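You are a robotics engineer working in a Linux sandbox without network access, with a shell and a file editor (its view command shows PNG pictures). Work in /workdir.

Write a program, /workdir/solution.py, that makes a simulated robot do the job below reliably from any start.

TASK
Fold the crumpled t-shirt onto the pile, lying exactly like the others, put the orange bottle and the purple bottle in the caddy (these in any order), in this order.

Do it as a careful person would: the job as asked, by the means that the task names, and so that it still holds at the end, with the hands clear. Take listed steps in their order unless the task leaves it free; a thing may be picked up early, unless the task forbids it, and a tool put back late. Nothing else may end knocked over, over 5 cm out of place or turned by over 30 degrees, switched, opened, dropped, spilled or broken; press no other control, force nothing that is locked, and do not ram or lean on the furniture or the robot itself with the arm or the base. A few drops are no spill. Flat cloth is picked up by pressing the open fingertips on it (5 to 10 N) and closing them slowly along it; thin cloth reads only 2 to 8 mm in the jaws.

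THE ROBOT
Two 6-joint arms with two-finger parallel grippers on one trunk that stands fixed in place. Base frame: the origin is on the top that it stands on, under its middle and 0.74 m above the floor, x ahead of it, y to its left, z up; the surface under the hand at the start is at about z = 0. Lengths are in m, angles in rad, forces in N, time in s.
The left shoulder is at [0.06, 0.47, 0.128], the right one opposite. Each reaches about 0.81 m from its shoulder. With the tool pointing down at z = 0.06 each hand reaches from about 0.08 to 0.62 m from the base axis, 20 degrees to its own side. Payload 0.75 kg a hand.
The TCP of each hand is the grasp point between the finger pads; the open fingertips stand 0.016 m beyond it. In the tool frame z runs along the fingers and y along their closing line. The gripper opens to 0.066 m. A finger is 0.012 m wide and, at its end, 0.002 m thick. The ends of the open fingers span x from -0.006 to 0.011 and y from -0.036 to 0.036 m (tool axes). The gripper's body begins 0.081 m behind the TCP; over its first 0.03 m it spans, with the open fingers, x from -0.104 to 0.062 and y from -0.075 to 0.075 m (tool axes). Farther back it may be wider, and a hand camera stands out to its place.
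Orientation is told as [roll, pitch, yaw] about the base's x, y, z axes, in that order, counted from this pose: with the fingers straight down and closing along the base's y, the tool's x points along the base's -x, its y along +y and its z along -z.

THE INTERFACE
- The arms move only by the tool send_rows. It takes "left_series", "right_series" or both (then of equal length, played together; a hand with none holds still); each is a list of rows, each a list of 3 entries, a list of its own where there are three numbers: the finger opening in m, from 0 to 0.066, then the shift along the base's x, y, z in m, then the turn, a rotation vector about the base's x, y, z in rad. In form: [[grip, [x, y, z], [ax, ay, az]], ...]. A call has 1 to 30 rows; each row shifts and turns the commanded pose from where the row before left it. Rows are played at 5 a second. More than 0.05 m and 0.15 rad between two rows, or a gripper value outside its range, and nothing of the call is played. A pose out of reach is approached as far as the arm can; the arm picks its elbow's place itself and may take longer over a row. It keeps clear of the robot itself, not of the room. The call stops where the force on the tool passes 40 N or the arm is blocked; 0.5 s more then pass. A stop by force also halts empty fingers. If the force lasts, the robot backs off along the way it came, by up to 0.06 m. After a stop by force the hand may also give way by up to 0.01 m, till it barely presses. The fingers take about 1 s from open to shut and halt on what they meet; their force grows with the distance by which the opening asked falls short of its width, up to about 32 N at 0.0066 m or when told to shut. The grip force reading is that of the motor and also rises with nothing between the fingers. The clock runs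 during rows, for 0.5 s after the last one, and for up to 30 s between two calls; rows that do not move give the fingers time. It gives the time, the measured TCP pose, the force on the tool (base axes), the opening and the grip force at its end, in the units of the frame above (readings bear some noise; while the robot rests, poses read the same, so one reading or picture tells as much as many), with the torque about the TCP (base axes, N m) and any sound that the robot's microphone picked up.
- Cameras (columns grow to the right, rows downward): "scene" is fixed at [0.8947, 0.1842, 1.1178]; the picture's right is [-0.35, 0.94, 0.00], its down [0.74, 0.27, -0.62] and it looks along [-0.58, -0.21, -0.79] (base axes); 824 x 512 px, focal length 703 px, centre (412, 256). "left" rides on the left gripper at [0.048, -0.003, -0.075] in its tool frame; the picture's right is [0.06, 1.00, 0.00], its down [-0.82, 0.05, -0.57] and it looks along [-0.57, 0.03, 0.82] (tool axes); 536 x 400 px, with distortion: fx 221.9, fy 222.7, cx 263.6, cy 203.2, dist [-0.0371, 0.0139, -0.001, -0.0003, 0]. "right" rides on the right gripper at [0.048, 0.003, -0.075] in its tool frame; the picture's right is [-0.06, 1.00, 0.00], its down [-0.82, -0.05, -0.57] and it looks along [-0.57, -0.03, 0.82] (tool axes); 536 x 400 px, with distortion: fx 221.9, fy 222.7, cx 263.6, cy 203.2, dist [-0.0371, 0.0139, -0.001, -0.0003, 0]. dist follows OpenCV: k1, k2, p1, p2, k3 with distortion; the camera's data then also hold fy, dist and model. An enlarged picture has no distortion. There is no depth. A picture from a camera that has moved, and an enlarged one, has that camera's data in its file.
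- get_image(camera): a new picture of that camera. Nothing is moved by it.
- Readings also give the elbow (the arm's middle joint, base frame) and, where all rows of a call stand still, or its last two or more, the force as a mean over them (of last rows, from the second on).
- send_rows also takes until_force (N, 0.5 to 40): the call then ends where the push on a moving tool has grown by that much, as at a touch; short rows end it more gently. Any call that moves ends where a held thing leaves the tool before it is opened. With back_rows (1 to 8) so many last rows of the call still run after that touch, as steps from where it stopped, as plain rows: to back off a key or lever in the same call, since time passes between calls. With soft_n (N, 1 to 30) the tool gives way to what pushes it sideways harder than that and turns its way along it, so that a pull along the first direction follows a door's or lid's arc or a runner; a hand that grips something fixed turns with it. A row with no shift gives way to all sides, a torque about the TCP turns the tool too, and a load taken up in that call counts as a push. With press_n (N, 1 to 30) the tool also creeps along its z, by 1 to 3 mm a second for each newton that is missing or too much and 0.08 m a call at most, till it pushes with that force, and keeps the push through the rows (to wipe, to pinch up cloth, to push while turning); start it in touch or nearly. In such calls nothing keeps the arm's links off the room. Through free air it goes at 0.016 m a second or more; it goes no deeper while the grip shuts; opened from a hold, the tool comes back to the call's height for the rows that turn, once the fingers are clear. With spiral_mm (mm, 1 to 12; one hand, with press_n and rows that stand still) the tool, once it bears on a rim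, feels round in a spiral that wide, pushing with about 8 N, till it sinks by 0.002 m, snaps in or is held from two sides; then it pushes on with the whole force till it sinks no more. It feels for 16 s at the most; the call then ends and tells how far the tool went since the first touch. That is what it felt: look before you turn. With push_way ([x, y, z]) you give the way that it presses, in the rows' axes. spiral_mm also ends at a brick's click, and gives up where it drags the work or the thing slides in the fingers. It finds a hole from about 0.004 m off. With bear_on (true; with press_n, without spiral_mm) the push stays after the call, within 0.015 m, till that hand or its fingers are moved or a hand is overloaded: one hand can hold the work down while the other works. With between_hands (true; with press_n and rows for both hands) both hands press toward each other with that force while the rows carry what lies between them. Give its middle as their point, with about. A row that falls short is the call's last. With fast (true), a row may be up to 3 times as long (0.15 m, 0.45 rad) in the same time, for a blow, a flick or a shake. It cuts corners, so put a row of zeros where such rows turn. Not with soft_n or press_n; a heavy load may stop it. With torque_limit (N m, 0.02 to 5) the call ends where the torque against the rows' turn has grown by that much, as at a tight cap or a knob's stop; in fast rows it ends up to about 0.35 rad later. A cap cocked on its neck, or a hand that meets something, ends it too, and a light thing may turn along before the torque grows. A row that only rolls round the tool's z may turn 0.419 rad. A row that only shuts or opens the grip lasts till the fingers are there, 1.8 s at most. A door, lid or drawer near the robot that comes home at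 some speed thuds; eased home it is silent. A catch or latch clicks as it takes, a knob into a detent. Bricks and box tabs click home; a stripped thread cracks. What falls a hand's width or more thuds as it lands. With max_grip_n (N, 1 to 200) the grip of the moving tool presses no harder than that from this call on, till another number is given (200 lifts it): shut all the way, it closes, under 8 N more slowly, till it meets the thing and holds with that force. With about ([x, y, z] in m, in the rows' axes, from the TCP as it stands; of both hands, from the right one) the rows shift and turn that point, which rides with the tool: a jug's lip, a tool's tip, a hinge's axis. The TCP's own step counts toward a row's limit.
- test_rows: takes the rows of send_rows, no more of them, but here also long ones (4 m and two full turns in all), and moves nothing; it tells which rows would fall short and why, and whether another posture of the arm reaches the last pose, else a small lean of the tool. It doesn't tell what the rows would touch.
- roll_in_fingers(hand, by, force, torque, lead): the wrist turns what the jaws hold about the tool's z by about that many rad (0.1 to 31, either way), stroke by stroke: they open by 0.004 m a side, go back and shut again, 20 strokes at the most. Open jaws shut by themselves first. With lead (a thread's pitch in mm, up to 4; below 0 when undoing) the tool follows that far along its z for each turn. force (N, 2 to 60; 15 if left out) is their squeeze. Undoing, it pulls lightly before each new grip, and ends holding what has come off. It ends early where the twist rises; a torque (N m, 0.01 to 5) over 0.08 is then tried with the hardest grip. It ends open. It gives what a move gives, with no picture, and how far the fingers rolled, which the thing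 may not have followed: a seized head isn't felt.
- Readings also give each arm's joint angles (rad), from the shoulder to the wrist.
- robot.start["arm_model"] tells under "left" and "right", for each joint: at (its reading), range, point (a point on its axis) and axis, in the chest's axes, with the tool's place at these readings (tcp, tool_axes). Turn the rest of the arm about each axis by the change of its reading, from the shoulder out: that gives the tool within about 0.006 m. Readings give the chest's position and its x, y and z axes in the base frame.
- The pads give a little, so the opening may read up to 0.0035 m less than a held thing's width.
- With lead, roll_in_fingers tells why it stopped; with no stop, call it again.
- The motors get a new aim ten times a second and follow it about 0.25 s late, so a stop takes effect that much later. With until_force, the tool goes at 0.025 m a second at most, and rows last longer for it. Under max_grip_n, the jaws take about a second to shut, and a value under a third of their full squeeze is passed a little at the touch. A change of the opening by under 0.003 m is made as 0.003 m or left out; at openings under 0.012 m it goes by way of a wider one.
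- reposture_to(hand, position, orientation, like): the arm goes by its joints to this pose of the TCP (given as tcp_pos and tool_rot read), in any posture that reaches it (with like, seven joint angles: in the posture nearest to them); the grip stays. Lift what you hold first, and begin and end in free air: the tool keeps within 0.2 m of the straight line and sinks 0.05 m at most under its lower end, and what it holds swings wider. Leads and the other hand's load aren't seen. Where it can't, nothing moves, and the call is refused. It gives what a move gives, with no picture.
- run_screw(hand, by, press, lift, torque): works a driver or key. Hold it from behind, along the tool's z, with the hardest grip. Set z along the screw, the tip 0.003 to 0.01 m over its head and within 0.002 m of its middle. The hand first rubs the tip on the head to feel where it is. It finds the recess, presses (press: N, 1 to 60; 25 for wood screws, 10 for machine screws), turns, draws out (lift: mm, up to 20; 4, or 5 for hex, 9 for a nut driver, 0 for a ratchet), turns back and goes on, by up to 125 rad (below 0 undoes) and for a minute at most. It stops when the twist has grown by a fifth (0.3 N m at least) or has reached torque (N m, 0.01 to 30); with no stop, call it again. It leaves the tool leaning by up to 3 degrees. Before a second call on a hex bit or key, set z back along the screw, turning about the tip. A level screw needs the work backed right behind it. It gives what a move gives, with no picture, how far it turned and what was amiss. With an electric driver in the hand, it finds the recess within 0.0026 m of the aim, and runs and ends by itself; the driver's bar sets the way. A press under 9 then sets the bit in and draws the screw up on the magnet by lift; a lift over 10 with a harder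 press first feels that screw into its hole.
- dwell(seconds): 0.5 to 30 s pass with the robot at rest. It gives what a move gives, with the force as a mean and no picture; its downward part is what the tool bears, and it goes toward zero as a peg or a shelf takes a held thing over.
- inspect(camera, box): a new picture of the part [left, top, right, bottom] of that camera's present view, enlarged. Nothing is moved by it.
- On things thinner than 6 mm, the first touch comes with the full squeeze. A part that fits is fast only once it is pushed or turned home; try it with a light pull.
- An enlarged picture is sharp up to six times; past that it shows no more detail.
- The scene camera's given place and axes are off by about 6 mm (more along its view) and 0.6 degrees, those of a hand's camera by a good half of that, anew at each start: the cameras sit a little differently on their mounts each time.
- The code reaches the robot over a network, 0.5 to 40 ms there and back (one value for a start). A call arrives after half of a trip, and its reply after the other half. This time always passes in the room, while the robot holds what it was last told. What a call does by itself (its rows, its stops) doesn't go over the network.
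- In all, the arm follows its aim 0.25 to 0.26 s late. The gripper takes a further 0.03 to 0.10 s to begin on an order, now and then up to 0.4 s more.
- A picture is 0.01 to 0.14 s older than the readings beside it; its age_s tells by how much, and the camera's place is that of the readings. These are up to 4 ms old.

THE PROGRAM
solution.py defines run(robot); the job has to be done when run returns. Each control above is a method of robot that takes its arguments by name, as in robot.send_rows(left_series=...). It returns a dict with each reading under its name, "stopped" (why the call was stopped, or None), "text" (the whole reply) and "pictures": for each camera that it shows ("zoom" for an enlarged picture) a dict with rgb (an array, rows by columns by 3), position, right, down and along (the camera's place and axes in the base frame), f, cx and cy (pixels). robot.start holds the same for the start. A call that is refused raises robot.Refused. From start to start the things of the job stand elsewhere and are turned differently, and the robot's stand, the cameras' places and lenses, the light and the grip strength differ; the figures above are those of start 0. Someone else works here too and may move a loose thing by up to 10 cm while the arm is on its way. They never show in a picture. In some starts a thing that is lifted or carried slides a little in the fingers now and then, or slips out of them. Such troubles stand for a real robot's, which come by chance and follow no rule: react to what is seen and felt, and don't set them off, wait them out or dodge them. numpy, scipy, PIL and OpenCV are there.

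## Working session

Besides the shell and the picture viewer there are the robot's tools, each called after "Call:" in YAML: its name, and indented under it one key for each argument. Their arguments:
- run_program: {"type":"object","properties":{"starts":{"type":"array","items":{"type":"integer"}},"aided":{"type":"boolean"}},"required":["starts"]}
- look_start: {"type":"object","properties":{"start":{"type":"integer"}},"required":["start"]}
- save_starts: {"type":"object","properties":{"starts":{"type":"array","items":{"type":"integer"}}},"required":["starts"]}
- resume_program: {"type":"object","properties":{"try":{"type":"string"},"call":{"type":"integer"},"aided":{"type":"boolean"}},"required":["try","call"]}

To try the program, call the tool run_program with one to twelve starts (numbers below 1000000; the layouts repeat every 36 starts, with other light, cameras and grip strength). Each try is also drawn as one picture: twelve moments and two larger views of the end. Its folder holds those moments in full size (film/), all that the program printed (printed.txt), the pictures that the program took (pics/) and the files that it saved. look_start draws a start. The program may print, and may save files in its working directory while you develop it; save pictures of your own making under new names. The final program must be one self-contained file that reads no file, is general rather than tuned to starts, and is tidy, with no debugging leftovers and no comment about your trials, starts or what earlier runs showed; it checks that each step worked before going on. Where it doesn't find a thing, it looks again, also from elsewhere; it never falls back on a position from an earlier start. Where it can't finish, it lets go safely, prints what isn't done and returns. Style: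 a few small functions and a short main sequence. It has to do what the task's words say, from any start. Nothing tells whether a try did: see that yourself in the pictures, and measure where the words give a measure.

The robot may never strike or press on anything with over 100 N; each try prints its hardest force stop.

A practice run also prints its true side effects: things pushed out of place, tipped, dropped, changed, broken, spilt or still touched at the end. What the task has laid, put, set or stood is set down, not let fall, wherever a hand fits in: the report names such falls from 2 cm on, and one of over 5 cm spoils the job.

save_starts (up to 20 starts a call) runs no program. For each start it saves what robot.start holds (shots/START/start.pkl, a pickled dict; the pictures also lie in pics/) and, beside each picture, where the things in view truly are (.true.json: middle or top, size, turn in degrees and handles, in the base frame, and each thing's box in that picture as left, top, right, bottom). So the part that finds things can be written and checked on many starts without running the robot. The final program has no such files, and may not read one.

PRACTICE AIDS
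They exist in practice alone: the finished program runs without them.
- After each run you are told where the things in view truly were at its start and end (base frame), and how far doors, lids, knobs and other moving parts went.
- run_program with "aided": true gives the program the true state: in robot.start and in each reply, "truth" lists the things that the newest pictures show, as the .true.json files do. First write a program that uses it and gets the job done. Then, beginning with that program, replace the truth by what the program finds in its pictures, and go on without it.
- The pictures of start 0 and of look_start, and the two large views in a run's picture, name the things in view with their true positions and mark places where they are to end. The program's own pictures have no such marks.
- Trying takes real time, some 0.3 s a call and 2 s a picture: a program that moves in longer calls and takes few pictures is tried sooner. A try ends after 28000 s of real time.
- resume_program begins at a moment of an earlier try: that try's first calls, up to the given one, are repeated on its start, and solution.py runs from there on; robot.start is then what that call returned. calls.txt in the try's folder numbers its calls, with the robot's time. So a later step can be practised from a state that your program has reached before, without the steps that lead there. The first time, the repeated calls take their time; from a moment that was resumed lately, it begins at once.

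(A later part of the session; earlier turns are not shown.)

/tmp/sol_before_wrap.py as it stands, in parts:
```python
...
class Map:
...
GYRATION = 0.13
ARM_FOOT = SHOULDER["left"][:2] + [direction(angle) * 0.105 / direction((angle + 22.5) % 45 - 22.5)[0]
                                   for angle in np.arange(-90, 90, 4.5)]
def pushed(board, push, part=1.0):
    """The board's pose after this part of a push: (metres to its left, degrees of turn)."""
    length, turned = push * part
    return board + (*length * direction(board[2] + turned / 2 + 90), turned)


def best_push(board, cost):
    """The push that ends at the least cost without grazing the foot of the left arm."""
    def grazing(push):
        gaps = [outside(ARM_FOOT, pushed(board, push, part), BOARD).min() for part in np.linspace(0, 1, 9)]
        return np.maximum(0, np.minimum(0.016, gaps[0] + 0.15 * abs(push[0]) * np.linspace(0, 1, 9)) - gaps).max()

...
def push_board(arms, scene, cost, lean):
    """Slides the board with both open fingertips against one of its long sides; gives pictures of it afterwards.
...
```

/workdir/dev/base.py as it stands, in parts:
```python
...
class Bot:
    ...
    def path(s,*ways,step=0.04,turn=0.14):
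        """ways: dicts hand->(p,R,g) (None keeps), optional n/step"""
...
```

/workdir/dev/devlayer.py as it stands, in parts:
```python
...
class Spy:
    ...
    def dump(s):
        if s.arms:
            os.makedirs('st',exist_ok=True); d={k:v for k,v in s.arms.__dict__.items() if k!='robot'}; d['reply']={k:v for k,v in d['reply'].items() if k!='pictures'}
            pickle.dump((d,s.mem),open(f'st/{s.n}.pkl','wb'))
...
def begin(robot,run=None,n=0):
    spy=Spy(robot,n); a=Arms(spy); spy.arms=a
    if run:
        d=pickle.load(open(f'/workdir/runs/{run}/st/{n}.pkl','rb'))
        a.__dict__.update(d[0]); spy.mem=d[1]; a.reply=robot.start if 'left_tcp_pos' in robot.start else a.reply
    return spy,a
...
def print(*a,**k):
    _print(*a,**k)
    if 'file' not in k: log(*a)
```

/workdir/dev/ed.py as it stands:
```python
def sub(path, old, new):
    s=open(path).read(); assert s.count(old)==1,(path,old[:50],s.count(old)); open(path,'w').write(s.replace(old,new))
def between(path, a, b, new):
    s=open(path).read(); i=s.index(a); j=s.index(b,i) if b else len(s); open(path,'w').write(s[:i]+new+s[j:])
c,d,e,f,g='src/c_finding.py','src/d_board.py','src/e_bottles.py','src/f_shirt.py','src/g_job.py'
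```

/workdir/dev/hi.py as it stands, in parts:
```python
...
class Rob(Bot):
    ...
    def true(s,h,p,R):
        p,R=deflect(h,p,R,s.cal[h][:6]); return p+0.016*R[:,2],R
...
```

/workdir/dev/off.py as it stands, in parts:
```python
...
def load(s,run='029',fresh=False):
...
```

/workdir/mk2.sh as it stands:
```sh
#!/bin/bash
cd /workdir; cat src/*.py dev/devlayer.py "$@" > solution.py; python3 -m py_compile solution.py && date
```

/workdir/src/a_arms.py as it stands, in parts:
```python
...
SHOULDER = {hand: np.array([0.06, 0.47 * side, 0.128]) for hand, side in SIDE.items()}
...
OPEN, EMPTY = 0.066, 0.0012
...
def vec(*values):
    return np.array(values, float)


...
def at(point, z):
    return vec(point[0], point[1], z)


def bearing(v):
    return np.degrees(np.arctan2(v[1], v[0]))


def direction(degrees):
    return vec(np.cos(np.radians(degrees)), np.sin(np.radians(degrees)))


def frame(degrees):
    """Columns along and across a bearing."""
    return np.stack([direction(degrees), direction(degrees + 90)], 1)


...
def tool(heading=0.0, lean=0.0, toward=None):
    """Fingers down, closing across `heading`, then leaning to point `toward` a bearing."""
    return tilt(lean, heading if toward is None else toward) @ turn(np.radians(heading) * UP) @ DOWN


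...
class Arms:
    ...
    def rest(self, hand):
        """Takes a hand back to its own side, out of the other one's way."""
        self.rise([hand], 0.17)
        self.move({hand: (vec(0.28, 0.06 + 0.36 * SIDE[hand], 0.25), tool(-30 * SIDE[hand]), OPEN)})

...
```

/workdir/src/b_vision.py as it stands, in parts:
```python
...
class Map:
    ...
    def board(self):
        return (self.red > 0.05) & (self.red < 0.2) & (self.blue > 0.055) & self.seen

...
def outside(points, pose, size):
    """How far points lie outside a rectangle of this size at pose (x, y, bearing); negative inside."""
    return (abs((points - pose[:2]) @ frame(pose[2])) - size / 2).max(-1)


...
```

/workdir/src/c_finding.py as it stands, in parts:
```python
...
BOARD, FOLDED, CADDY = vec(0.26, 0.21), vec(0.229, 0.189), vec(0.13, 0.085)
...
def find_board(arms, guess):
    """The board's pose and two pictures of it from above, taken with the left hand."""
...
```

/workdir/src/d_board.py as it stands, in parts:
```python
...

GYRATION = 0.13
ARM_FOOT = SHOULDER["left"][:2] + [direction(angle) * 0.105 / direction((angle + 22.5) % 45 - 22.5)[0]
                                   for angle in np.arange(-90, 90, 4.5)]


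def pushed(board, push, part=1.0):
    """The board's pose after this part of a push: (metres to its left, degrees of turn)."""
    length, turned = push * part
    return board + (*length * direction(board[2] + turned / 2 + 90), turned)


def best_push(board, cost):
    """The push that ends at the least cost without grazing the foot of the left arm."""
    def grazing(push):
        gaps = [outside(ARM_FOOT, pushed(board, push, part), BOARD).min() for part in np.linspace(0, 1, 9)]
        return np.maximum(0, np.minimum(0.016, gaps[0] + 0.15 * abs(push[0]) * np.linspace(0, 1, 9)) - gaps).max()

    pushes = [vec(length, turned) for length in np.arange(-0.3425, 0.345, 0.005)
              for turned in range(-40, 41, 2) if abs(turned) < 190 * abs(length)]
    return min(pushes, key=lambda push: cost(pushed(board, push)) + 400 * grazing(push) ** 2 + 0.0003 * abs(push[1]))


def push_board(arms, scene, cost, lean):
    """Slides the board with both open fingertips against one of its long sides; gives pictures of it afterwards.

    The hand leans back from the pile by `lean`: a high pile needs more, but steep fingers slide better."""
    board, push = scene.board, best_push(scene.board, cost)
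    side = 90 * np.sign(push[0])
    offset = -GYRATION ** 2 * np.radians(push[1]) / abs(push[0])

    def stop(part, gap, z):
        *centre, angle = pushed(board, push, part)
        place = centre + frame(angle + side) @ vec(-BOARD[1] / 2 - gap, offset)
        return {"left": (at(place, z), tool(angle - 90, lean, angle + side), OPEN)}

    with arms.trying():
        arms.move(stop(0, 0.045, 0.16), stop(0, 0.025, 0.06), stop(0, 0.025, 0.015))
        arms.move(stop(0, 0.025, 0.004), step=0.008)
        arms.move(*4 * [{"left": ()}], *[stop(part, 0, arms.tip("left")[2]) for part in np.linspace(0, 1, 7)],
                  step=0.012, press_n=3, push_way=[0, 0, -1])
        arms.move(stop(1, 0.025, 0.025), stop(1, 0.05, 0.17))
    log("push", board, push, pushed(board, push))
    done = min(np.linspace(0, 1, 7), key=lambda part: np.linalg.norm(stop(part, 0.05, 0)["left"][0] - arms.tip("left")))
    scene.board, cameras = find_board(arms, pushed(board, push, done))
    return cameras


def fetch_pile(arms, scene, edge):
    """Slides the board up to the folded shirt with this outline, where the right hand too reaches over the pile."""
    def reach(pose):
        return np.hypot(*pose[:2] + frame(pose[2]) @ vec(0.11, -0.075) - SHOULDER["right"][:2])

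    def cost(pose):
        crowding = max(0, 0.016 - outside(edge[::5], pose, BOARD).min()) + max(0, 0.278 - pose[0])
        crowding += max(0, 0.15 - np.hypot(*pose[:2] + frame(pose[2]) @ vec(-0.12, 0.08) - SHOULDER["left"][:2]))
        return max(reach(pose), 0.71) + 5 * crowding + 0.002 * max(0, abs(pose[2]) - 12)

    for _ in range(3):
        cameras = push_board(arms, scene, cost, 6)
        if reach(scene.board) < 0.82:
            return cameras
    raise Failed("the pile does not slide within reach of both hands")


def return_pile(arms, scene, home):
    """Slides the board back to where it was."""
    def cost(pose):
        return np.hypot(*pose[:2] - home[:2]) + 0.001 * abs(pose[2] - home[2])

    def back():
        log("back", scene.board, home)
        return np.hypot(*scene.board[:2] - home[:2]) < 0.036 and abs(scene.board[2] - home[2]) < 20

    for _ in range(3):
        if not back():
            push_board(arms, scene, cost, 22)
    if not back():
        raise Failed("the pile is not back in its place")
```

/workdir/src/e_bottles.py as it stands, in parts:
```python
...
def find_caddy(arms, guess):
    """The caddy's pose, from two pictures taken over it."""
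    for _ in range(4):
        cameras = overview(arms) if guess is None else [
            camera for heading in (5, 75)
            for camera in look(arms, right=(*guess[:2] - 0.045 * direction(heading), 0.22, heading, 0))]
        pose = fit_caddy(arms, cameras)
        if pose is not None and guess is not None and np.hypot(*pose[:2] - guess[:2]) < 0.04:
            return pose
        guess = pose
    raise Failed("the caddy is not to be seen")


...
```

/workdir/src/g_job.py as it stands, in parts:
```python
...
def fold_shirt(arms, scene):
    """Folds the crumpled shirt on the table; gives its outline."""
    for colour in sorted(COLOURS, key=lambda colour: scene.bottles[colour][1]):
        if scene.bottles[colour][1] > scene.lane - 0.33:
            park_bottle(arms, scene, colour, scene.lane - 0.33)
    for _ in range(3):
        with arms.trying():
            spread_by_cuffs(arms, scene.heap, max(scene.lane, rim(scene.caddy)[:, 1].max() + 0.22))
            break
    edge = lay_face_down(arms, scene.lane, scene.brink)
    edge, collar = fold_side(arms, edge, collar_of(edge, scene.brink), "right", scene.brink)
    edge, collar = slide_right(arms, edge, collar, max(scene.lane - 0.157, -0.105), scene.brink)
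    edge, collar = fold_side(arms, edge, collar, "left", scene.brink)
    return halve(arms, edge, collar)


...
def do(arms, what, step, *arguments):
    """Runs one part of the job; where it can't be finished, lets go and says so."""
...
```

View /workdir/view/m.png

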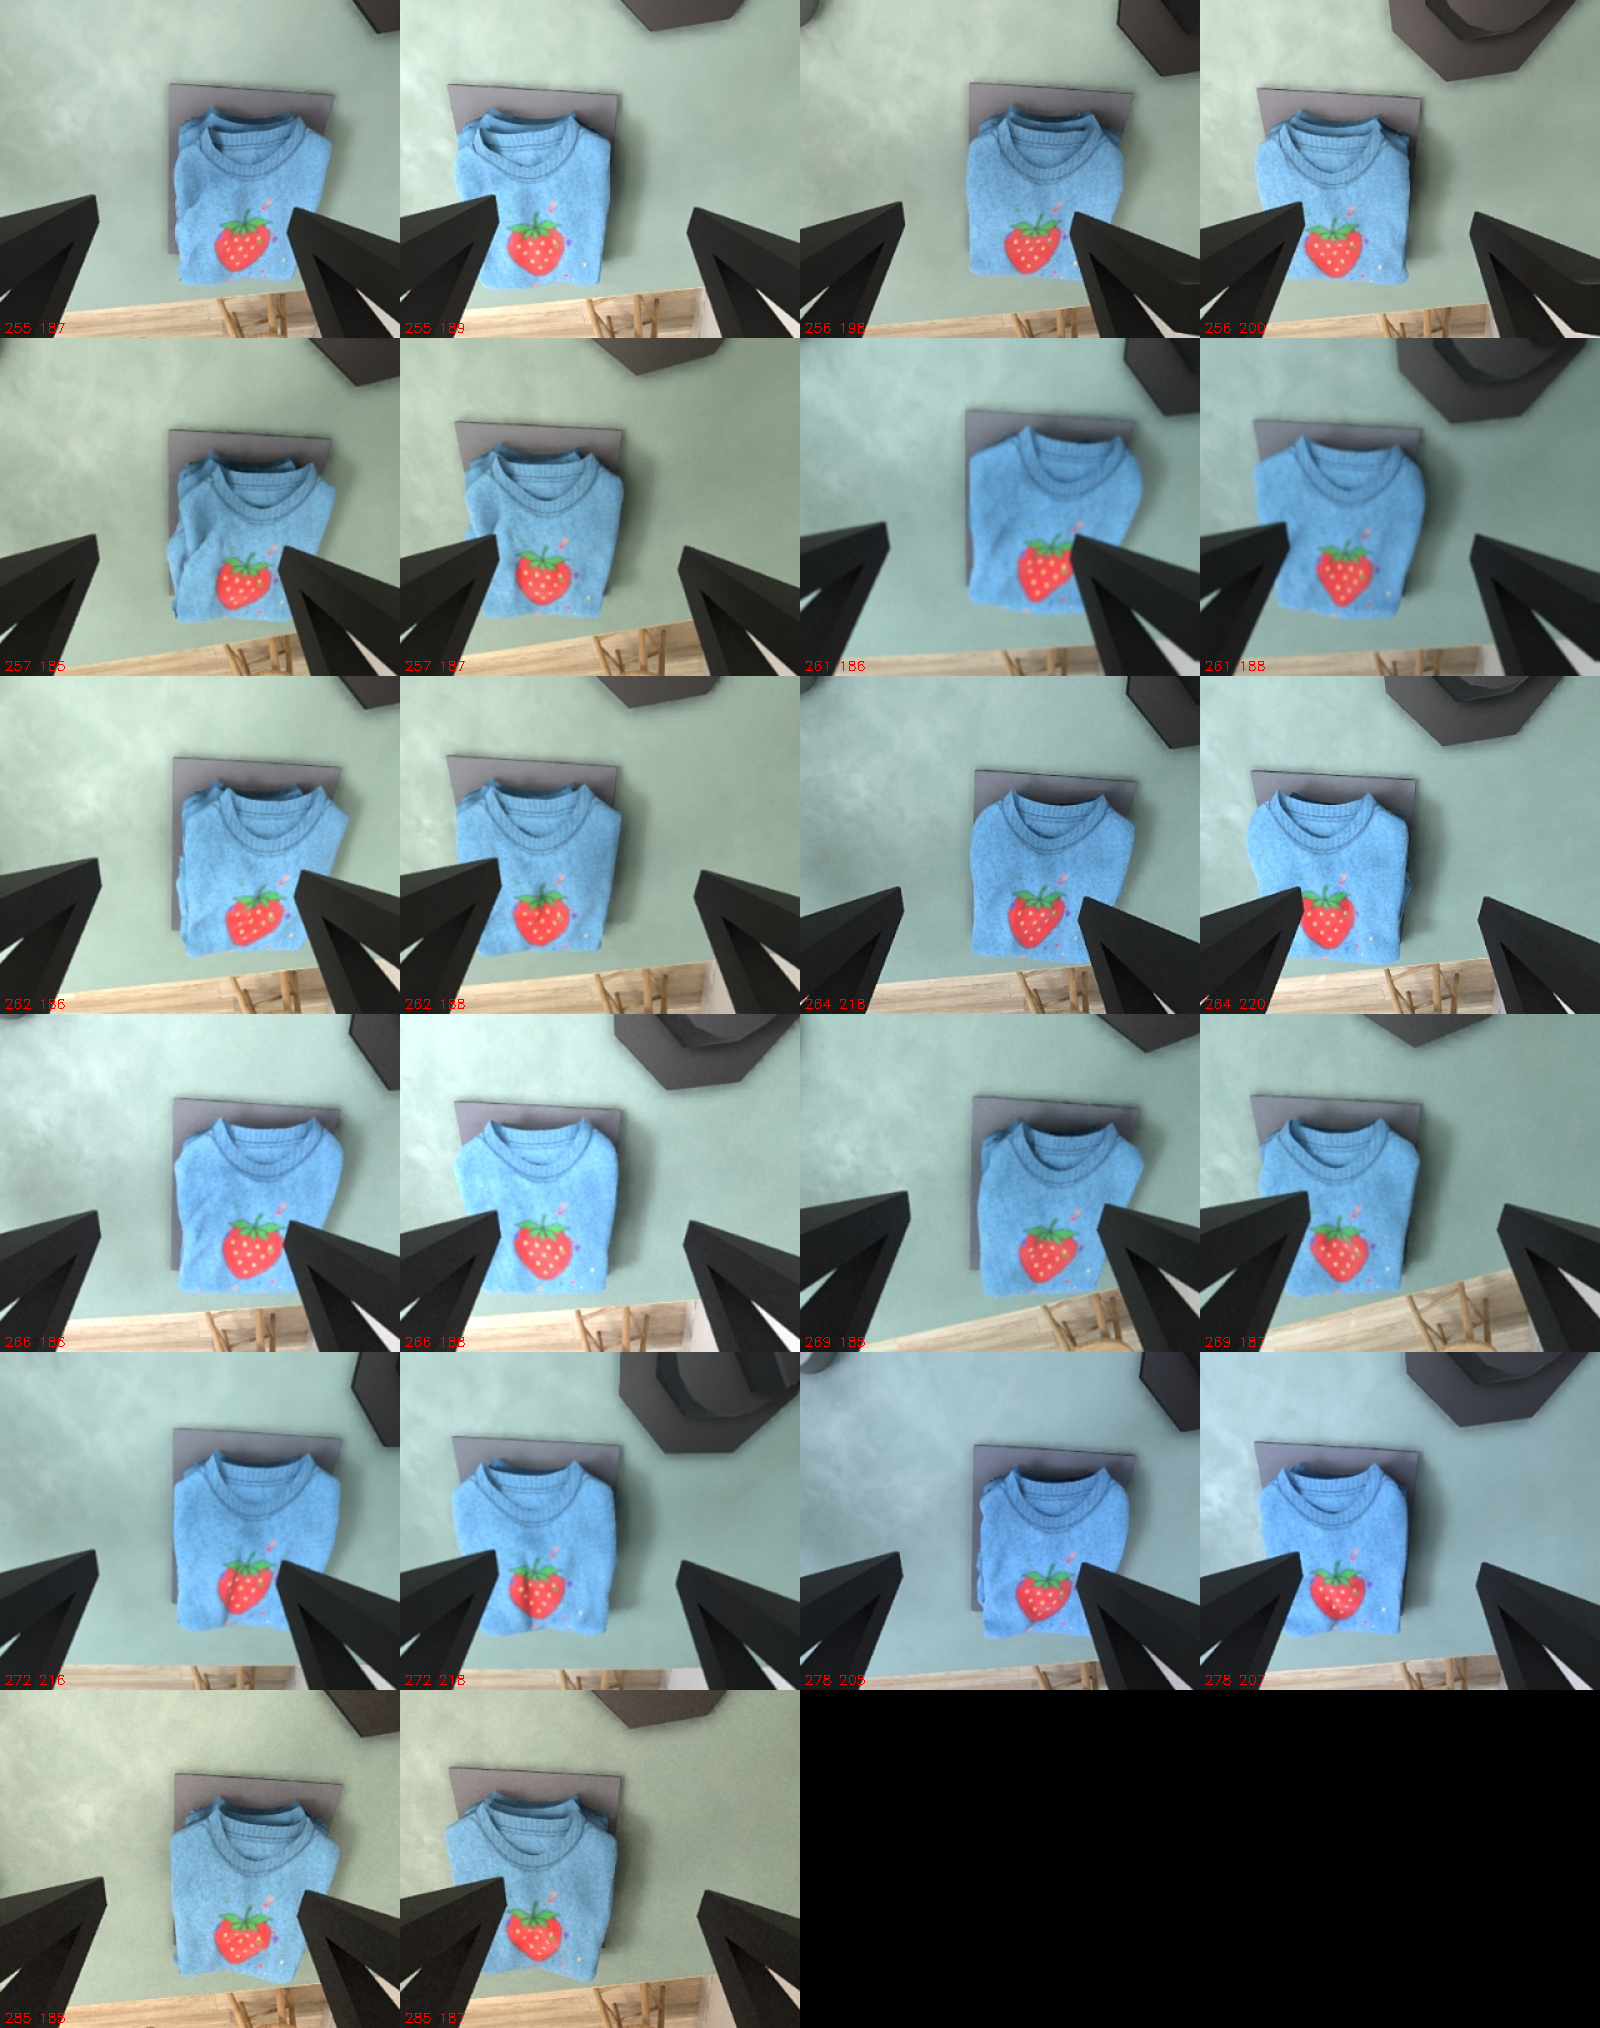

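```bash
cd /workdir && cat > /tmp/plan.py <<'E'
import json,glob,numpy as np,sys
src=''.join(open(f).read() for f in sorted(glob.glob('/workdir/src/*.py')))
log=lambda *a:None
exec(src)
def truth(k):
    out={}
    for f in glob.glob(f'/workdir/shots/{k}/pics/*.true.json'):
        d=json.load(open(f)); d=d if isinstance(d,list) else d.get('things',d)
        for t in d: out.setdefault(t['name'],t)
    return out
edge=np.load('/workdir/runs/067_start284/edge125.npy')
def reach(pose):
    return np.hypot(*pose[:2] + frame(pose[2]) @ vec(0.11, -0.075) - SHOULDER["right"][:2])
def cost(pose):
    crowding = max(0, 0.016 - outside(edge[::5], pose, BOARD).min()) + max(0, 0.278 - pose[0])
    crowding += max(0, 0.15 - np.hypot(*pose[:2] + frame(pose[2]) @ vec(-0.12, 0.08) - SHOULDER["left"][:2]))
    return max(reach(pose), 0.71) + 5 * crowding + 0.002 * max(0, abs(pose[2]) - 12)
def boards():
    for k in range(36):
        t=truth(k).get('shirt board')
        if t is None: print(k,'none'); continue
        yield k,vec(*t['centre'][:2],t['yaw']%180-90)
if __name__=='__main__':
  from multiprocessing import Pool
  def f(kb):
    k,b=kb
    p=best_push(b,cost); e=pushed(b,p)
    gaps=[outside(ARM_FOOT, pushed(b,p,part), BOARD).min() for part in np.linspace(0,1,17)]
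    return k,b.round(3),p.round(3),e.round(3),round(reach(e),3),'gap0',round(gaps[0],3),'min',round(min(gaps),3)
  for r in Pool(6).map(f,list(boards())): print(*r)
E
nproc; time python3 /tmp/plan.py; cat dev/devlayer.py
```

```text
2
0 none
2 none
3 none
6 none
7 none
9 none
10 none
11 none
13 none
15 none
16 none
17 none
18 none
19 none
21 none
22 none
24 none
25 none
26 none
28 none
29 none
30 none
31 none
32 none
33 none
34 none
35 none
1 [  0.345   0.495 -11.   ] [-0.262  0.   ] [  0.295   0.237 -11.   ] 0.695 gap0 0.034 min 0.034
4 [  0.32    0.428 -13.   ] [-0.192  2.   ] [  0.28   0.24 -11.  ] 0.69 gap0 0.021 min 0.019
5 [  0.374   0.462 -25.   ] [-0.232 14.   ] [  0.302   0.241 -11.   ] 0.702 gap0 0.044 min 0.042
8 [  0.352   0.492 -21.   ] [-0.262 10.   ] [  0.28   0.24 -11.  ] 0.69 gap0 0.023 min 0.021
12 [0.329 0.49  2.   ] [-0.262 -8.   ] [ 0.32   0.228 -6.   ] 0.71 gap0 0.033 min 0.033
14 [  0.33    0.421 -19.   ] [-0.187  8.   ] [  0.281   0.24  -11.   ] 0.691 gap0 0.028 min 0.024
20 [  0.301   0.421 -15.   ] [-0.187 16.   ] [0.278 0.235 1.   ] 0.713 gap0 0.003 min -0.002
23 [ 0.341  0.427 15.   ] [ -0.187 -26.   ] [  0.348   0.24  -11.   ] 0.724 gap0 0.02 min 0.02
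27 [ 0.363  0.511 17.   ] [ -0.272 -30.   ] [  0.373   0.239 -13.   ] 0.732 gap0 0.059 min 0.059
import os, pickle, time
np.set_printoptions(precision=3, suppress=True, linewidth=170)
class Spy:
    """dev: logs every call and dumps the state for resuming"""
    def __init__(s,robot,n=0): s.r=robot; s.start=robot.start; s.Refused=robot.Refused; s.n=n; s.t0=time.time(); s.arms=None; s.truth=robot.start.get('truth'); s.tag=''; s.mem={}
    def __getattr__(s,name):
        def call(**kw):
            r=getattr(s.r,name)(**kw); s.n+=1
            if 'truth' in r: s.truth=r['truth']
            a=s.arms
            if a and name in('send_rows','dwell'):
                a.reply=r; import sys; f=sys._getframe(2); o=f"[{s.n}] {f.f_back.f_code.co_name}.{f.f_code.co_name}:{f.f_lineno} t={r['time_s']} w={time.time()-s.t0:.0f}"
                for h in SIDE:
                    if h+'_series' in kw or name=='dwell': o+=f" | {h[0]} {np.round(a.tip(h)*1000).astype(int)} F{np.round(r[h+'_ft_force']).astype(int)} g{r[h+'_gripper_width']}"
                ex={k:v for k,v in r.items() if not(k.startswith(('left_','right_','chest')) or 'joints allow' in k or k in('text','pictures','truth','time_s')) and v is not None}
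                log(o,ex or "")
            s.dump(); return r
        return call
    def dump(s):
        if s.arms:
            os.makedirs('st',exist_ok=True); d={k:v for k,v in s.arms.__dict__.items() if k!='robot'}; d['reply']={k:v for k,v in d['reply'].items() if k!='pictures'}
            pickle.dump((d,s.mem),open(f'st/{s.n}.pkl','wb'))
    def thing(s,name='painting t-shirt'): return next((t for t in s.truth or () if t['name']==name),None)
    def shot(s,box=(230,200,600,500)):
        s.inspect(camera='scene',box=list(box)); t=s.thing()
        if t: log('   truth own',t['own_corners'],'neck',t['neck'],'top',t['top_z'],'corners',t['corners'])
def begin(robot,run=None,n=0):
    spy=Spy(robot,n); a=Arms(spy); spy.arms=a
    if run:
        d=pickle.load(open(f'/workdir/runs/{run}/st/{n}.pkl','rb'))
        a.__dict__.update(d[0]); spy.mem=d[1]; a.reply=robot.start if 'left_tcp_pos' in robot.start else a.reply
    return spy,a
def save(path,rgb): cv2.imwrite(path,np.ascontiguousarray(rgb[...,::-1]) if rgb.ndim==3 else rgb)
def grid(im,x0,y0,res,step=0.1):
    im=im.copy(); H,W=im.shape[:2]
    for x in np.arange(np.ceil(x0/step-1e-6)*step,x0+H*res,step):
        r=int(round((x-x0)/res)); im[min(r,H-1),::4]=(255,255,0); cv2.putText(im,f'{x:.2f}',(0,r-2),0,0.4,(255,255,0),1)
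    for y in np.arange(np.ceil(y0/step-1e-6)*step,y0+W*res,step):
        c=int(round((y-y0)/res)); im[::4,min(c,W-1)]=(255,255,0); cv2.putText(im,f'{y:.2f}',(c+2,10),0,0.4,(255,255,0),1)
    return im
def dbg(name,rgb,masks=(),pts=(),box=(0.02,0.62,-0.26,0.38),k=2):
    x0,y0=GRID[0,0]; i0,i1=[int(round((x-x0)/CELL)) for x in box[:2]]; j0,j1=[int(round((y-y0)/CELL)) for y in box[2:]]
    im=cv2.resize(np.ascontiguousarray(rgb[i0:i1,j0:j1]).astype(np.uint8),None,fx=k,fy=k,interpolation=cv2.INTER_CUBIC)
    px=lambda p:(int(round((p[1]-box[2])/CELL*k+(k-1)/2)),int(round((p[0]-box[0])/CELL*k+(k-1)/2)))
    im=grid(im,box[0],box[2],CELL/k,0.05 if k>1 else 0.1)
    for m in masks:
        if m.any():
            for p in outline(m)[::2]: cv2.circle(im,px(p),0,(255,0,255))
    for p in pts: cv2.circle(im,px(p),3,(255,0,0),-1)
    if name: save(name,im)
    return im
def log(*a):
    with open('log.txt','a') as f: print(*a,file=f)
_print=print
def print(*a,**k):
    _print(*a,**k)
    if 'file' not in k: log(*a)
real	0m5.404s
user	0m10.348s
sys	0m0.083s
```

```bash
cd /workdir && cat > /tmp/plan2.py <<'E'
exec(open('/tmp/plan.py').read().split("if __name__")[0])
import re,pickle,os
B={}
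for f in sorted(glob.glob('/workdir/runs/*_start*/views.pkl')):
    k=int(re.search(r'start(\d+)',f).group(1))%36
    if k in B: continue
    try:
        _,tr=pickle.load(open(f,'rb'))
    except Exception as e: continue
    for T in tr:
        for t in T or ():
            if isinstance(t,dict) and t['name']=='shirt board': B[k]=vec(*t['centre'][:2],t['yaw']%180-90)
for f in sorted(glob.glob('/workdir/runs/*_start*/log.txt')):
    k=int(re.search(r'start(\d+)',f).group(1))%36
    if k in B: continue
    for l in open(f):
        if l.startswith('push ['):
            B[k]=vec(*map(float,re.findall(r'[-\d.]+',l)[:3])); break
for k,b in boards(): B.setdefault(k,b)
pickle.dump(B,open('/tmp/boards.pkl','wb'))
for k in range(36):
    if k not in B: print(k,'unknown'); continue
    b=B[k]; p=best_push(b,cost); e=pushed(b,p)
    gaps=[outside(ARM_FOOT, pushed(b,p,part), BOARD).min() for part in np.linspace(0,1,17)]
    print(k,b.round(3),p.round(3),e.round(3),round(reach(e),3),'gap0',round(gaps[0],3),'min',round(min(gaps),3))
E
python3 /tmp/plan2.py | grep -v none
```

```text
0 [0.353 0.554 0.   ] [ -0.312 -12.   ] [  0.32    0.243 -12.   ] 0.71 gap0 0.058 min 0.052
1 [  0.345   0.495 -11.   ] [-0.262  0.   ] [  0.295   0.237 -11.   ] 0.695 gap0 0.034 min 0.034
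2 [ 0.31   0.513 10.   ] [ -0.277 -18.   ] [ 0.315  0.236 -8.   ] 0.71 gap0 0.013 min 0.013
3 [ 0.328  0.498 21.   ] [ -0.262 -32.   ] [  0.351   0.236 -11.   ] 0.723 gap0 0.017 min 0.017
4 [  0.32    0.428 -13.   ] [-0.192  2.   ] [  0.28   0.24 -11.  ] 0.69 gap0 0.021 min 0.019
5 [  0.374   0.462 -25.   ] [-0.232 14.   ] [  0.302   0.241 -11.   ] 0.702 gap0 0.044 min 0.042
6 [  0.378   0.531 -15.   ] [-0.298  4.   ] [  0.311   0.241 -11.   ] 0.706 gap0 0.051 min 0.049
7 [0.345 0.543 9.   ] [ -0.298 -24.   ] [  0.329   0.246 -15.   ] 0.711 gap0 0.052 min 0.052
8 [  0.352   0.492 -21.   ] [-0.262 10.   ] [  0.28   0.24 -11.  ] 0.69 gap0 0.023 min 0.021
9 [  0.306   0.424 -10.   ] [-0.162  0.   ] [  0.278   0.264 -10.   ] 0.713 gap0 0.009 min 0.009
10 [ 0.34   0.515 10.   ] [ -0.272 -24.   ] [  0.33    0.243 -14.   ] 0.711 gap0 0.043 min 0.043
11 [0.394 0.525 2.   ] [ -0.292 -14.   ] [  0.369   0.234 -12.   ] 0.728 gap0 0.099 min 0.098
12 [0.329 0.49  2.   ] [-0.262 -8.   ] [ 0.32   0.228 -6.   ] 0.71 gap0 0.033 min 0.033
13 [  0.346   0.519 -15.   ] [-0.288  4.   ] [  0.281   0.239 -11.   ] 0.69 gap0 0.023 min 0.021
14 [  0.33    0.421 -19.   ] [-0.187  8.   ] [  0.281   0.24  -11.   ] 0.691 gap0 0.028 min 0.024
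15 [0.325 0.557 2.   ] [-0.328 -8.   ] [ 0.314  0.23  -6.   ] 0.709 gap0 0.031 min 0.031
16 [ 0.322  0.562 -7.   ] [-0.338  6.   ] [ 0.298  0.225 -1.   ] 0.709 gap0 0.014 min 0.011
17 [ 0.333  0.475 17.   ] [ -0.237 -28.   ] [  0.345   0.238 -11.   ] 0.721 gap0 0.019 min 0.019
18 [ 0.355  0.525 24.   ] [ -0.292 -36.   ] [  0.386   0.234 -12.   ] 0.737 gap0 0.048 min 0.048
19 [  0.392   0.518 -16.   ] [-0.282  4.   ] [  0.324   0.244 -12.   ] 0.713 gap0 0.063 min 0.063
20 [  0.301   0.421 -15.   ] [-0.187 16.   ] [0.278 0.235 1.   ] 0.713 gap0 0.003 min -0.002
21 [0.328 0.542 3.   ] [ -0.312 -10.   ] [ 0.317  0.23  -7.   ] 0.708 gap0 0.034 min 0.034
22 [ 0.331  0.528 14.   ] [ -0.288 -26.   ] [  0.336   0.241 -12.   ] 0.716 gap0 0.035 min 0.035
23 [ 0.341  0.427 15.   ] [ -0.187 -26.   ] [  0.348   0.24  -11.   ] 0.724 gap0 0.02 min 0.02
24 unknown
25 [0.3   0.533 7.   ] [ -0.292 -18.   ] [  0.29    0.241 -11.   ] 0.696 gap0 0.006 min 0.006
26 [  0.36    0.538 -16.   ] [-0.308  4.   ] [  0.286   0.24  -12.   ] 0.691 gap0 0.034 min 0.028
27 [ 0.363  0.511 17.   ] [ -0.272 -30.   ] [  0.373   0.239 -13.   ] 0.732 gap0 0.059 min 0.059
28 unknown
29 [0.295 0.55  7.   ] [ -0.292 -18.   ] [  0.285   0.258 -11.   ] 0.709 gap0 0.003 min 0.003
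30 unknown
31 [  0.361   0.545 -24.   ] [-0.322 22.   ] [ 0.288  0.231 -2.   ] 0.707 gap0 0.028 min 0.013
32 [  0.326   0.563 -27.   ] [-0.002  0.   ] [  0.325   0.561 -27.   ] 0.971 gap0 0.008 min 0.007
33 [0.33  0.516 6.   ] [ -0.272 -18.   ] [  0.316   0.244 -12.   ] 0.709 gap0 0.034 min 0.034
34 unknown
35 [  0.325   0.559 -11.   ] [-0.342 14.   ] [0.301 0.217 3.   ] 0.713 gap0 0.012 min 0.007
```

```bash
cd /workdir && cp -r src /tmp/src_067 && python3 - <<'E'
exec(open('dev/ed.py').read())
sub(d,'''GYRATION = 0.13
''','''GYRATION = 0.13
# A push on the board: how far it goes, by how much it turns the board, and its way against the board's bearing.
Push = namedtuple("Push", "length turned way")
''')
sub(d,'''    """The board's pose after this part of a push: (metres to its left, degrees of turn)."""
    length, turned = push * part
    return board + (*length * direction(board[2] + turned / 2 + 90), turned)
''','''    """The board's pose after this part of a push."""
    turned = push.turned * part
    return board + (*push.length * part * direction(board[2] + turned / 2 + push.way), turned)
''')
sub(d,'''    """The push that ends at the least cost without grazing the foot of the left arm."""''','''    """The sideways push that ends at the least cost without grazing the foot of the left arm."""''')
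sub(d,'''gaps[0] + 0.15 * abs(push[0]) * np.linspace''','''gaps[0] + 0.15 * push.length * np.linspace''')
sub(d,'''    pushes = [vec(length, turned) for length in np.arange(-0.3425, 0.345, 0.005)
              for turned in range(-40, 41, 2) if abs(turned) < 190 * abs(length)]
    return min(pushes, key=lambda push: cost(pushed(board, push)) + 400 * grazing(push) ** 2 + 0.0003 * abs(push[1]))
''','''    pushes = [Push(length, turned, way) for length in np.arange(0.0025, 0.345, 0.005)
              for turned in range(-40, 41, 2) for way in (-90, 90) if abs(turned) < 190 * length]
    return min(pushes, key=lambda push: cost(pushed(board, push)) + 400 * grazing(push) ** 2 + 3e-4 * abs(push.turned))
''')
sub(d,'''def push_board(arms, scene, cost, lean):
    """Slides the board with both open fingertips against one of its long sides; gives pictures of it afterwards.
''','''def push_board(arms, scene, push, lean):
    """Slides the board with both open fingertips against one of its sides; gives pictures of it afterwards.
''')
sub(d,'''    board, push = scene.board, best_push(scene.board, cost)
    side = 90 * np.sign(push[0])
    offset = -GYRATION ** 2 * np.radians(push[1]) / abs(push[0])
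''','''    board, offset = scene.board, -GYRATION ** 2 * np.radians(push.turned) / push.length
''')
sub(d,'''        place = centre + frame(angle + side) @ vec(-BOARD[1] / 2 - gap, offset)
        return {"left": (at(place, z), tool(angle - 90, lean, angle + side), OPEN)}
''','''        place = centre + frame(angle + push.way) @ vec(-BOARD @ abs(direction(push.way)) / 2 - gap, offset)
        return {"left": (at(place, z), tool(angle - abs(push.way), lean, angle + push.way), OPEN)}
''')
sub(d,'''    log("push", board, push, pushed(board, push))''','''    log("push", board, vec(push.length * np.sign(push.way or 1), push.turned), pushed(board, push), push.way)''')
sub(d,'''    """Slides the board up to the folded shirt with this outline, where the right hand too reaches over the pile."""''','''    """Slides the board up to the folded shirt with this outline, where the right hand too reaches over the pile.

    Where the left arm's foot bars the way, the board goes forward first."""''')
sub(d,'''    for _ in range(3):
        cameras = push_board(arms, scene, cost, 6)
''','''    for _ in range(4):
        push = best_push(scene.board, cost)
        barred = reach(pushed(scene.board, push)) > 0.78 and scene.board[0] < 0.38
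        cameras = push_board(arms, scene, Push(0.05, 0, 0) if barred else push, 6)
''')
sub(d,'''push_board(arms, scene, cost, 22)''','''push_board(arms, scene, best_push(scene.board, cost), 22)''')
E
cat > /tmp/plan3.py <<'E'
exec(open('/tmp/plan.py').read().split("if __name__")[0])
import pickle
B=pickle.load(open('/tmp/boards.pkl','rb'))
def sim(b):
    home=b.copy(); out=[]
    for _ in range(4):
        p=best_push(b,cost)
        barred=reach(pushed(b,p))>0.78 and b[0]<0.38
        if barred: p=Push(0.05,0,0)
        g=min(outside(ARM_FOOT, pushed(b,p,part), BOARD).min() for part in np.linspace(0,1,17))
        b=pushed(b,p); out.append((np.round(p,3).tolist(),b.round(3).tolist(),round(g,3)))
        if reach(b)<0.82: break
    c2=lambda pose: np.hypot(*pose[:2] - home[:2]) + 0.001 * abs(pose[2] - home[2])
    p=best_push(b,c2); g=min(outside(ARM_FOOT, pushed(b,p,part), BOARD).min() for part in np.linspace(0,1,17)); b=pushed(b,p)
    print(home.round(3),out,'back',np.round(p,3),(b-home).round(3),round(g,3))
for b in [(0.331,0.562,-27.7),(0.326,0.563,-27),(0.32,0.56,-29),(0.335,0.56,-25),(0.34,0.55,-24),(0.32,0.55,-18),(0.31,0.5,-20),(0.355,0.545,-25),(0.315,0.56,-13),(0.295,0.42,-17)]: sim(vec(*b))
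E
python3 /tmp/plan3.py; grep -n "12[5-9]\|13[01]" runs/067_start284/calls.txt | head -12
```

```text
[  0.331   0.562 -27.7  ] [([0.05, 0.0, 0.0], [0.375, 0.539, -27.7], np.float64(0.012)), ([0.297, 18.0, -90.0], [0.28, 0.257, -9.7], np.float64(0.016))] back [ 0.307  0.    90.   ] [ 1.0e-03 -2.0e-03  1.8e+01] 0.012
[  0.326   0.563 -27.   ] [([0.05, 0.0, 0.0], [0.371, 0.54, -27.0], np.float64(0.008)), ([0.312, 22.0, -90.0], [0.284, 0.24, -5.0], np.float64(0.015))] back [  0.322 -10.     90.   ] [ 1.4e-02 -5.0e-03  1.2e+01] 0.01
[  0.32   0.56 -29.  ] [([0.05, 0.0, 0.0], [0.364, 0.536, -29.0], np.float64(0.006)), ([0.327, 34.0, -90.0], [0.296, 0.215, 5.0], np.float64(0.011))] back [  0.317 -32.     90.   ] [ 0.036 -0.033  2.   ] 0.01
[  0.335   0.56  -25.   ] [([0.05, 0.0, 0.0], [0.38, 0.539, -25.0], np.float64(0.009)), ([0.297, 14.0, -90.0], [0.288, 0.256, -11.0], np.float64(0.025))] back [ 0.307  4.    90.   ] [ 1.0e-03 -0.0e+00  1.8e+01] 0.021
[  0.34   0.55 -24.  ] [([0.327, 38.0, -90.0], [0.311, 0.224, 14.0], np.float64(-0.001))] back [  0.322 -40.     90.   ] [ 0.005 -0.006 -2.   ] 0.001
[  0.32   0.55 -18.  ] [([0.297, 28.0, -90.0], [0.299, 0.253, 10.0], np.float64(-0.007))] back [  0.217 -40.     90.   ] [  0.017  -0.083 -12.   ] 0.004
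[  0.31   0.5  -20.  ] [([0.05, 0.0, 0.0], [0.357, 0.483, -20.0], np.float64(-0.01)), ([0.237, 8.0, -90.0], [0.292, 0.255, -12.0], np.float64(0.031))] back [ 0.247 14.    90.   ] [3.0e-03 1.0e-03 2.2e+01] 0.018
[  0.355   0.545 -25.   ] [([0.337, 28.0, -90.0], [0.291, 0.214, 3.0], np.float64(0.008))] back [  0.337 -28.     90.   ] [0. 0. 0.] 0.006
[  0.315   0.56  -13.   ] [([0.312, 20.0, -90.0], [0.299, 0.248, 7.0], np.float64(-0.005))] back [  0.237 -32.     90.   ] [  0.021  -0.077 -12.   ] 0.005
[  0.295   0.42  -17.   ] [([0.207, 26.0, -90.0], [0.281, 0.213, 9.0], np.float64(-0.009))] back [  0.212 -40.     90.   ] [ 2.6e-02  2.0e-03 -1.4e+01] 0.002
84:84 125.6 s send_rows
85:85 125.6 s get_image
86:86 125.6 s get_image
87:87 126.8 s send_rows
88:88 126.8 s get_image
89:89 126.8 s get_image
90:90 130.8 s send_rows
125:125 181.4 s get_image
126:126 183.9 s send_rows
127:127 187.2 s send_rows
128:128 187.2 s get_image
129:129 188.8 s send_rows
```

```bash
cd /workdir && python3 - <<'E'
exec(open('dev/ed.py').read())
sub(d,'''    """The sideways push that ends at the least cost without grazing the foot of the left arm."""''','''    """The least cost, grazing the left arm's foot included, that a sideways push ends at, and that push."""''')
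sub(d,'''    return min(pushes, key=lambda push: cost(pushed(board, push)) + 400 * grazing(push) ** 2 + 3e-4 * abs(push.turned))
''','''    return min((cost(pushed(board, push)) + 400 * grazing(push) ** 2 + 3e-4 * abs(push.turned), push) for push in pushes)
''')
sub(d,'''        push = best_push(scene.board, cost)
        barred = reach(pushed(scene.board, push)) > 0.78 and scene.board[0] < 0.38
        cameras = push_board(arms, scene, Push(0.05, 0, 0) if barred else push, 6)
''','''        (now, push), (later, _) = (best_push(board, cost) for board in (scene.board, pushed(scene.board, FORWARD)))
        cameras = push_board(arms, scene, FORWARD if later + 0.08 < now else push, 6)
''')
sub(d,'''Push = namedtuple("Push", "length turned way")
''','''Push = namedtuple("Push", "length turned way")
FORWARD = Push(0.05, 0, 0)
''')
sub(d,'''best_push(scene.board, cost), 22)''','''best_push(scene.board, cost)[1], 22)''')
sub(d,'''        return np.hypot(*pose[:2] - home[:2]) + 0.001 * abs(pose[2] - home[2])''','''        return np.linalg.norm((pose - home) * (1, 1, 0.0017))''')
sub(d,'''abs(scene.board[2] - home[2]) < 20''','''abs(scene.board[2] - home[2]) < 23''')
E
cat > /tmp/plan3.py <<'E'
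exec(open('/tmp/plan.py').read().split("if __name__")[0])
import pickle
B=pickle.load(open('/tmp/boards.pkl','rb'))
def sim(kb):
    k,b=kb
    home=b.copy(); out=[]
    for _ in range(4):
        (now,p),(later,_)=(best_push(x,cost) for x in (b,pushed(b,FORWARD)))
        if later+0.08<now: p=FORWARD
        g=min(outside(ARM_FOOT, pushed(b,p,part), BOARD).min() for part in np.linspace(0,1,17))
        b=pushed(b,p); out.append((round(float(now-later),3),np.round(p,3).tolist(),b.round(3).tolist(),round(float(g),3)))
        if reach(b)<0.82: break
    c2=lambda pose: np.linalg.norm((pose - home) * (1, 1, 0.0017))
    p=best_push(b,c2)[1]; g=min(outside(ARM_FOOT, pushed(b,p,part), BOARD).min() for part in np.linspace(0,1,17)); b=pushed(b,p)
    return k,home.round(3).tolist(),out,'back',np.round(p,3).tolist()[:2],(b-home).round(3).tolist(),round(g,3)
from multiprocessing import Pool
L=[(k,B[k]) for k in sorted(B)]+[('x',vec(*b)) for b in [(0.331,0.562,-27.7),(0.32,0.56,-29),(0.335,0.56,-25),(0.34,0.55,-24),(0.32,0.55,-18),(0.31,0.5,-20),(0.355,0.545,-25),(0.315,0.56,-13),(0.295,0.42,-17)]]
for r in Pool(2).map(sim,L): print(*r)
E
time python3 /tmp/plan3.py | grep -v none
```

```text
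0 [0.353, 0.554, 0.0] [(-0.022, [0.312, -12.0, -90.0], [0.32, 0.243, -12.0], 0.052)] back [0.312, 12.0] [-0.0, 0.0, 0.0] 0.052
1 [0.345, 0.495, -11.0] [(-0.011, [0.247, 0.0, -90.0], [0.298, 0.252, -11.0], 0.034)] back [0.247, 0.0] [0.0, 0.0, 0.0] 0.034
2 [0.31, 0.513, 10.0] [(-0.014, [0.277, -18.0, -90.0], [0.315, 0.236, -8.0], 0.013)] back [0.277, 18.0] [0.0, 0.0, 0.0] 0.013
3 [0.328, 0.498, 21.0] [(-0.02, [0.262, -32.0, -90.0], [0.351, 0.236, -11.0], 0.017)] back [0.262, 32.0] [-0.0, 0.0, 0.0] 0.017
4 [0.32, 0.428, -13.0] [(-0.004, [0.172, 2.0, -90.0], [0.284, 0.259, -11.0], 0.019)] back [0.172, -2.0] [0.0, -0.0, 0.0] 0.019
5 [0.374, 0.462, -25.0] [(-0.015, [0.227, 14.0, -90.0], [0.304, 0.246, -11.0], 0.043)] back [0.227, -14.0] [0.0, -0.0, 0.0] 0.043
6 [0.378, 0.531, -15.0] [(-0.016, [0.297, 4.0, -90.0], [0.311, 0.241, -11.0], 0.049)] back [0.297, -4.0] [0.0, 0.0, 0.0] 0.049
7 [0.345, 0.543, 9.0] [(-0.018, [0.297, -24.0, -90.0], [0.329, 0.246, -15.0], 0.052)] back [0.297, 24.0] [0.0, 0.0, 0.0] 0.052
8 [0.352, 0.492, -21.0] [(-0.002, [0.242, 10.0, -90.0], [0.285, 0.259, -11.0], 0.021)] back [0.242, -10.0] [0.0, 0.0, 0.0] 0.021
9 [0.306, 0.424, -10.0] [(0.022, [0.162, 0.0, -90.0], [0.278, 0.264, -10.0], 0.009)] back [0.162, -2.0] [0.003, -0.001, -2.0] 0.01
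10 [0.34, 0.515, 10.0] [(-0.017, [0.272, -24.0, -90.0], [0.33, 0.243, -14.0], 0.043)] back [0.272, 24.0] [0.0, 0.0, 0.0] 0.043
11 [0.394, 0.525, 2.0] [(-0.018, [0.292, -14.0, -90.0], [0.369, 0.234, -12.0], 0.098)] back [0.292, 14.0] [0.0, 0.0, 0.0] 0.098
12 [0.329, 0.49, 2.0] [(-0.018, [0.262, -8.0, -90.0], [0.32, 0.228, -6.0], 0.033)] back [0.262, 8.0] [0.0, 0.0, 0.0] 0.033
13 [0.346, 0.519, -15.0] [(-0.002, [0.267, 4.0, -90.0], [0.286, 0.258, -11.0], 0.021)] back [0.267, -4.0] [-0.0, 0.0, 0.0] 0.021
14 [0.33, 0.421, -19.0] [(-0.005, [0.172, 8.0, -90.0], [0.285, 0.254, -11.0], 0.023)] back [0.172, -8.0] [0.0, -0.0, 0.0] 0.023
15 [0.325, 0.557, 2.0] [(-0.013, [0.327, -8.0, -90.0], [0.314, 0.23, -6.0], 0.031)] back [0.327, 8.0] [0.0, 0.0, 0.0] 0.031
16 [0.322, 0.562, -7.0] [(0.01, [0.337, 6.0, -90.0], [0.298, 0.225, -1.0], 0.011)] back [0.337, -6.0] [0.0, 0.0, 0.0] 0.011
17 [0.333, 0.475, 17.0] [(-0.018, [0.237, -28.0, -90.0], [0.345, 0.238, -11.0], 0.019)] back [0.237, 28.0] [0.0, 0.0, 0.0] 0.019
18 [0.355, 0.525, 24.0] [(-0.017, [0.292, -36.0, -90.0], [0.386, 0.234, -12.0], 0.048)] back [0.292, 36.0] [-0.0, 0.0, 0.0] 0.048
19 [0.392, 0.518, -16.0] [(-0.018, [0.282, 4.0, -90.0], [0.324, 0.244, -12.0], 0.063)] back [0.282, -4.0] [-0.0, 0.0, 0.0] 0.063
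20 [0.301, 0.421, -15.0] [(0.12, [0.05, 0.0, 0.0], [0.349, 0.408, -15.0], 0.003), (-0.018, [0.167, 4.0, -90.0], [0.312, 0.245, -11.0], 0.049)] back [0.172, 8.0] [0.032, -0.005, 12.0] 0.038
21 [0.328, 0.542, 3.0] [(-0.018, [0.312, -10.0, -90.0], [0.317, 0.23, -7.0], 0.034)] back [0.312, 10.0] [0.0, 0.0, 0.0] 0.034
22 [0.331, 0.528, 14.0] [(-0.02, [0.288, -26.0, -90.0], [0.336, 0.241, -12.0], 0.035)] back [0.288, 26.0] [0.0, 0.0, 0.0] 0.035
23 [0.341, 0.427, 15.0] [(-0.017, [0.187, -26.0, -90.0], [0.348, 0.24, -11.0], 0.02)] back [0.187, 26.0] [0.0, 0.0, 0.0] 0.02
25 [0.3, 0.533, 7.0] [(0.015, [0.292, -18.0, -90.0], [0.29, 0.241, -11.0], 0.006)] back [0.292, 14.0] [0.01, -0.001, -4.0] 0.016
26 [0.36, 0.538, -16.0] [(-0.007, [0.292, 4.0, -90.0], [0.289, 0.254, -12.0], 0.028)] back [0.292, -4.0] [0.0, 0.0, 0.0] 0.028
27 [0.363, 0.511, 17.0] [(-0.019, [0.272, -30.0, -90.0], [0.373, 0.239, -13.0], 0.059)] back [0.272, 30.0] [0.0, 0.0, 0.0] 0.059
29 [0.295, 0.55, 7.0] [(0.035, [0.292, -18.0, -90.0], [0.285, 0.258, -11.0], 0.003)] back [0.292, 12.0] [0.015, -0.001, -6.0] 0.012
31 [0.361, 0.545, -24.0] [(0.004, [0.322, 22.0, -90.0], [0.288, 0.231, -2.0], 0.013)] back [0.322, -22.0] [-0.0, 0.0, 0.0] 0.012
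32 [0.326, 0.563, -27.0] [(0.286, [0.05, 0.0, 0.0], [0.371, 0.54, -27.0], 0.008), (0.001, [0.312, 22.0, -90.0], [0.284, 0.24, -5.0], 0.015)] back [0.322, -12.0] [0.02, -0.007, 10.0] 0.011
33 [0.33, 0.516, 6.0] [(-0.02, [0.272, -18.0, -90.0], [0.316, 0.244, -12.0], 0.034)] back [0.272, 18.0] [0.0, 0.0, 0.0] 0.034
35 [0.325, 0.559, -11.0] [(0.036, [0.342, 14.0, -90.0], [0.301, 0.217, 3.0], 0.007)] back [0.342, -20.0] [0.018, -0.002, -6.0] 0.011
x [0.331, 0.562, -27.7] [(0.289, [0.05, 0.0, 0.0], [0.375, 0.539, -27.7], 0.012), (0.001, [0.297, 18.0, -90.0], [0.28, 0.257, -9.7], 0.016)] back [0.307, -6.0] [0.016, -0.005, 12.0] 0.013
x [0.32, 0.56, -29.0] [(0.27, [0.05, 0.0, 0.0], [0.364, 0.536, -29.0], 0.006), (0.015, [0.327, 34.0, -90.0], [0.296, 0.215, 5.0], 0.011)] back [0.322, -30.0] [0.032, -0.027, 4.0] 0.008
x [0.335, 0.56, -25.0] [(0.256, [0.05, 0.0, 0.0], [0.38, 0.539, -25.0], 0.009), (-0.003, [0.297, 14.0, -90.0], [0.288, 0.256, -11.0], 0.025)] back [0.307, 0.0] [0.012, -0.002, 14.0] 0.024
x [0.34, 0.55, -24.0] [(0.132, [0.05, 0.0, 0.0], [0.386, 0.53, -24.0], 0.011), (-0.01, [0.292, 12.0, -90.0], [0.295, 0.251, -12.0], 0.036)] back [0.302, 0.0] [0.018, -0.003, 12.0] 0.034
x [0.32, 0.55, -18.0] [(0.222, [0.05, 0.0, 0.0], [0.368, 0.535, -18.0], 0.0), (-0.009, [0.288, 6.0, -90.0], [0.293, 0.257, -12.0], 0.031)] back [0.292, 6.0] [0.019, -0.004, 12.0] 0.027
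x [0.31, 0.5, -20.0] [(0.189, [0.05, 0.0, 0.0], [0.357, 0.483, -20.0], -0.01), (-0.01, [0.237, 8.0, -90.0], [0.292, 0.255, -12.0], 0.031)] back [0.247, 6.0] [0.02, -0.001, 14.0] 0.025
x [0.355, 0.545, -25.0] [(0.024, [0.337, 28.0, -90.0], [0.291, 0.214, 3.0], 0.008)] back [0.337, -28.0] [0.0, 0.0, 0.0] 0.006
x [0.315, 0.56, -13.0] [(0.179, [0.05, 0.0, 0.0], [0.364, 0.549, -13.0], 0.0), (-0.012, [0.307, 2.0, -90.0], [0.3, 0.248, -11.0], 0.037)] back [0.312, 10.0] [0.017, -0.001, 12.0] 0.03
x [0.295, 0.42, -17.0] [(0.131, [0.05, 0.0, 0.0], [0.343, 0.405, -17.0], -0.004), (-0.015, [0.162, 6.0, -90.0], [0.304, 0.248, -11.0], 0.041)] back [0.167, 6.0] [0.032, -0.006, 12.0] 0.032
real	1m16.530s
user	2m18.506s
sys	0m0.086s
```

```bash
cd /workdir && python3 - <<'E'
exec(open('dev/ed.py').read())
sub(d,'''        cameras = push_board(arms, scene, FORWARD if later + 0.08 < now else push, 6)
''','''        behind = scene.board[:2] - (BOARD[0] / 2 + 0.025) * direction(scene.board[2])
        barred = later + 0.06 < now and np.hypot(*behind - SHOULDER["left"][:2]) > 0.18
        cameras = push_board(arms, scene, FORWARD if barred else push, 6)
''')
E
cat > dev/e51.py <<'E'
def run(robot):
    spy,arms=begin(robot,'067_start284',126); sc=spy.mem['scene']
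    edge=np.load('/workdir/runs/067_start284/edge125.npy')
    sc.board = home = find_board(arms, sc.board)[0]
    do(arms, "laying the shirt neatly on the pile", stack, sc, edge)
    arms.rest("right")
    do(arms, "sliding the pile back", return_pile, sc, home)
E
./mk2.sh dev/hooks.py dev/e51.py; python3 - <<'E'
import pickle,sys
sys.path.insert(0,'/workdir')
d=pickle.load(open('/workdir/runs/067_start284/st/126.pkl','rb')); print(d[1])
E
```

```text
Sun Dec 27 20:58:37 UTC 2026
{'scene': namespace(heap=array([0.36934012, 0.11993528]), board=array([0.32817235, 0.57975509, 0.        ]), brink=np.float64(0.5620000000000005), caddy=array([  0.246,  -0.204, -90.   ]), bottles={'orange': array([ 0.46801875, -0.31534043]), 'purple': array([ 0.366, -0.312])}, lane=np.float64(0.03500000000000042))}
```

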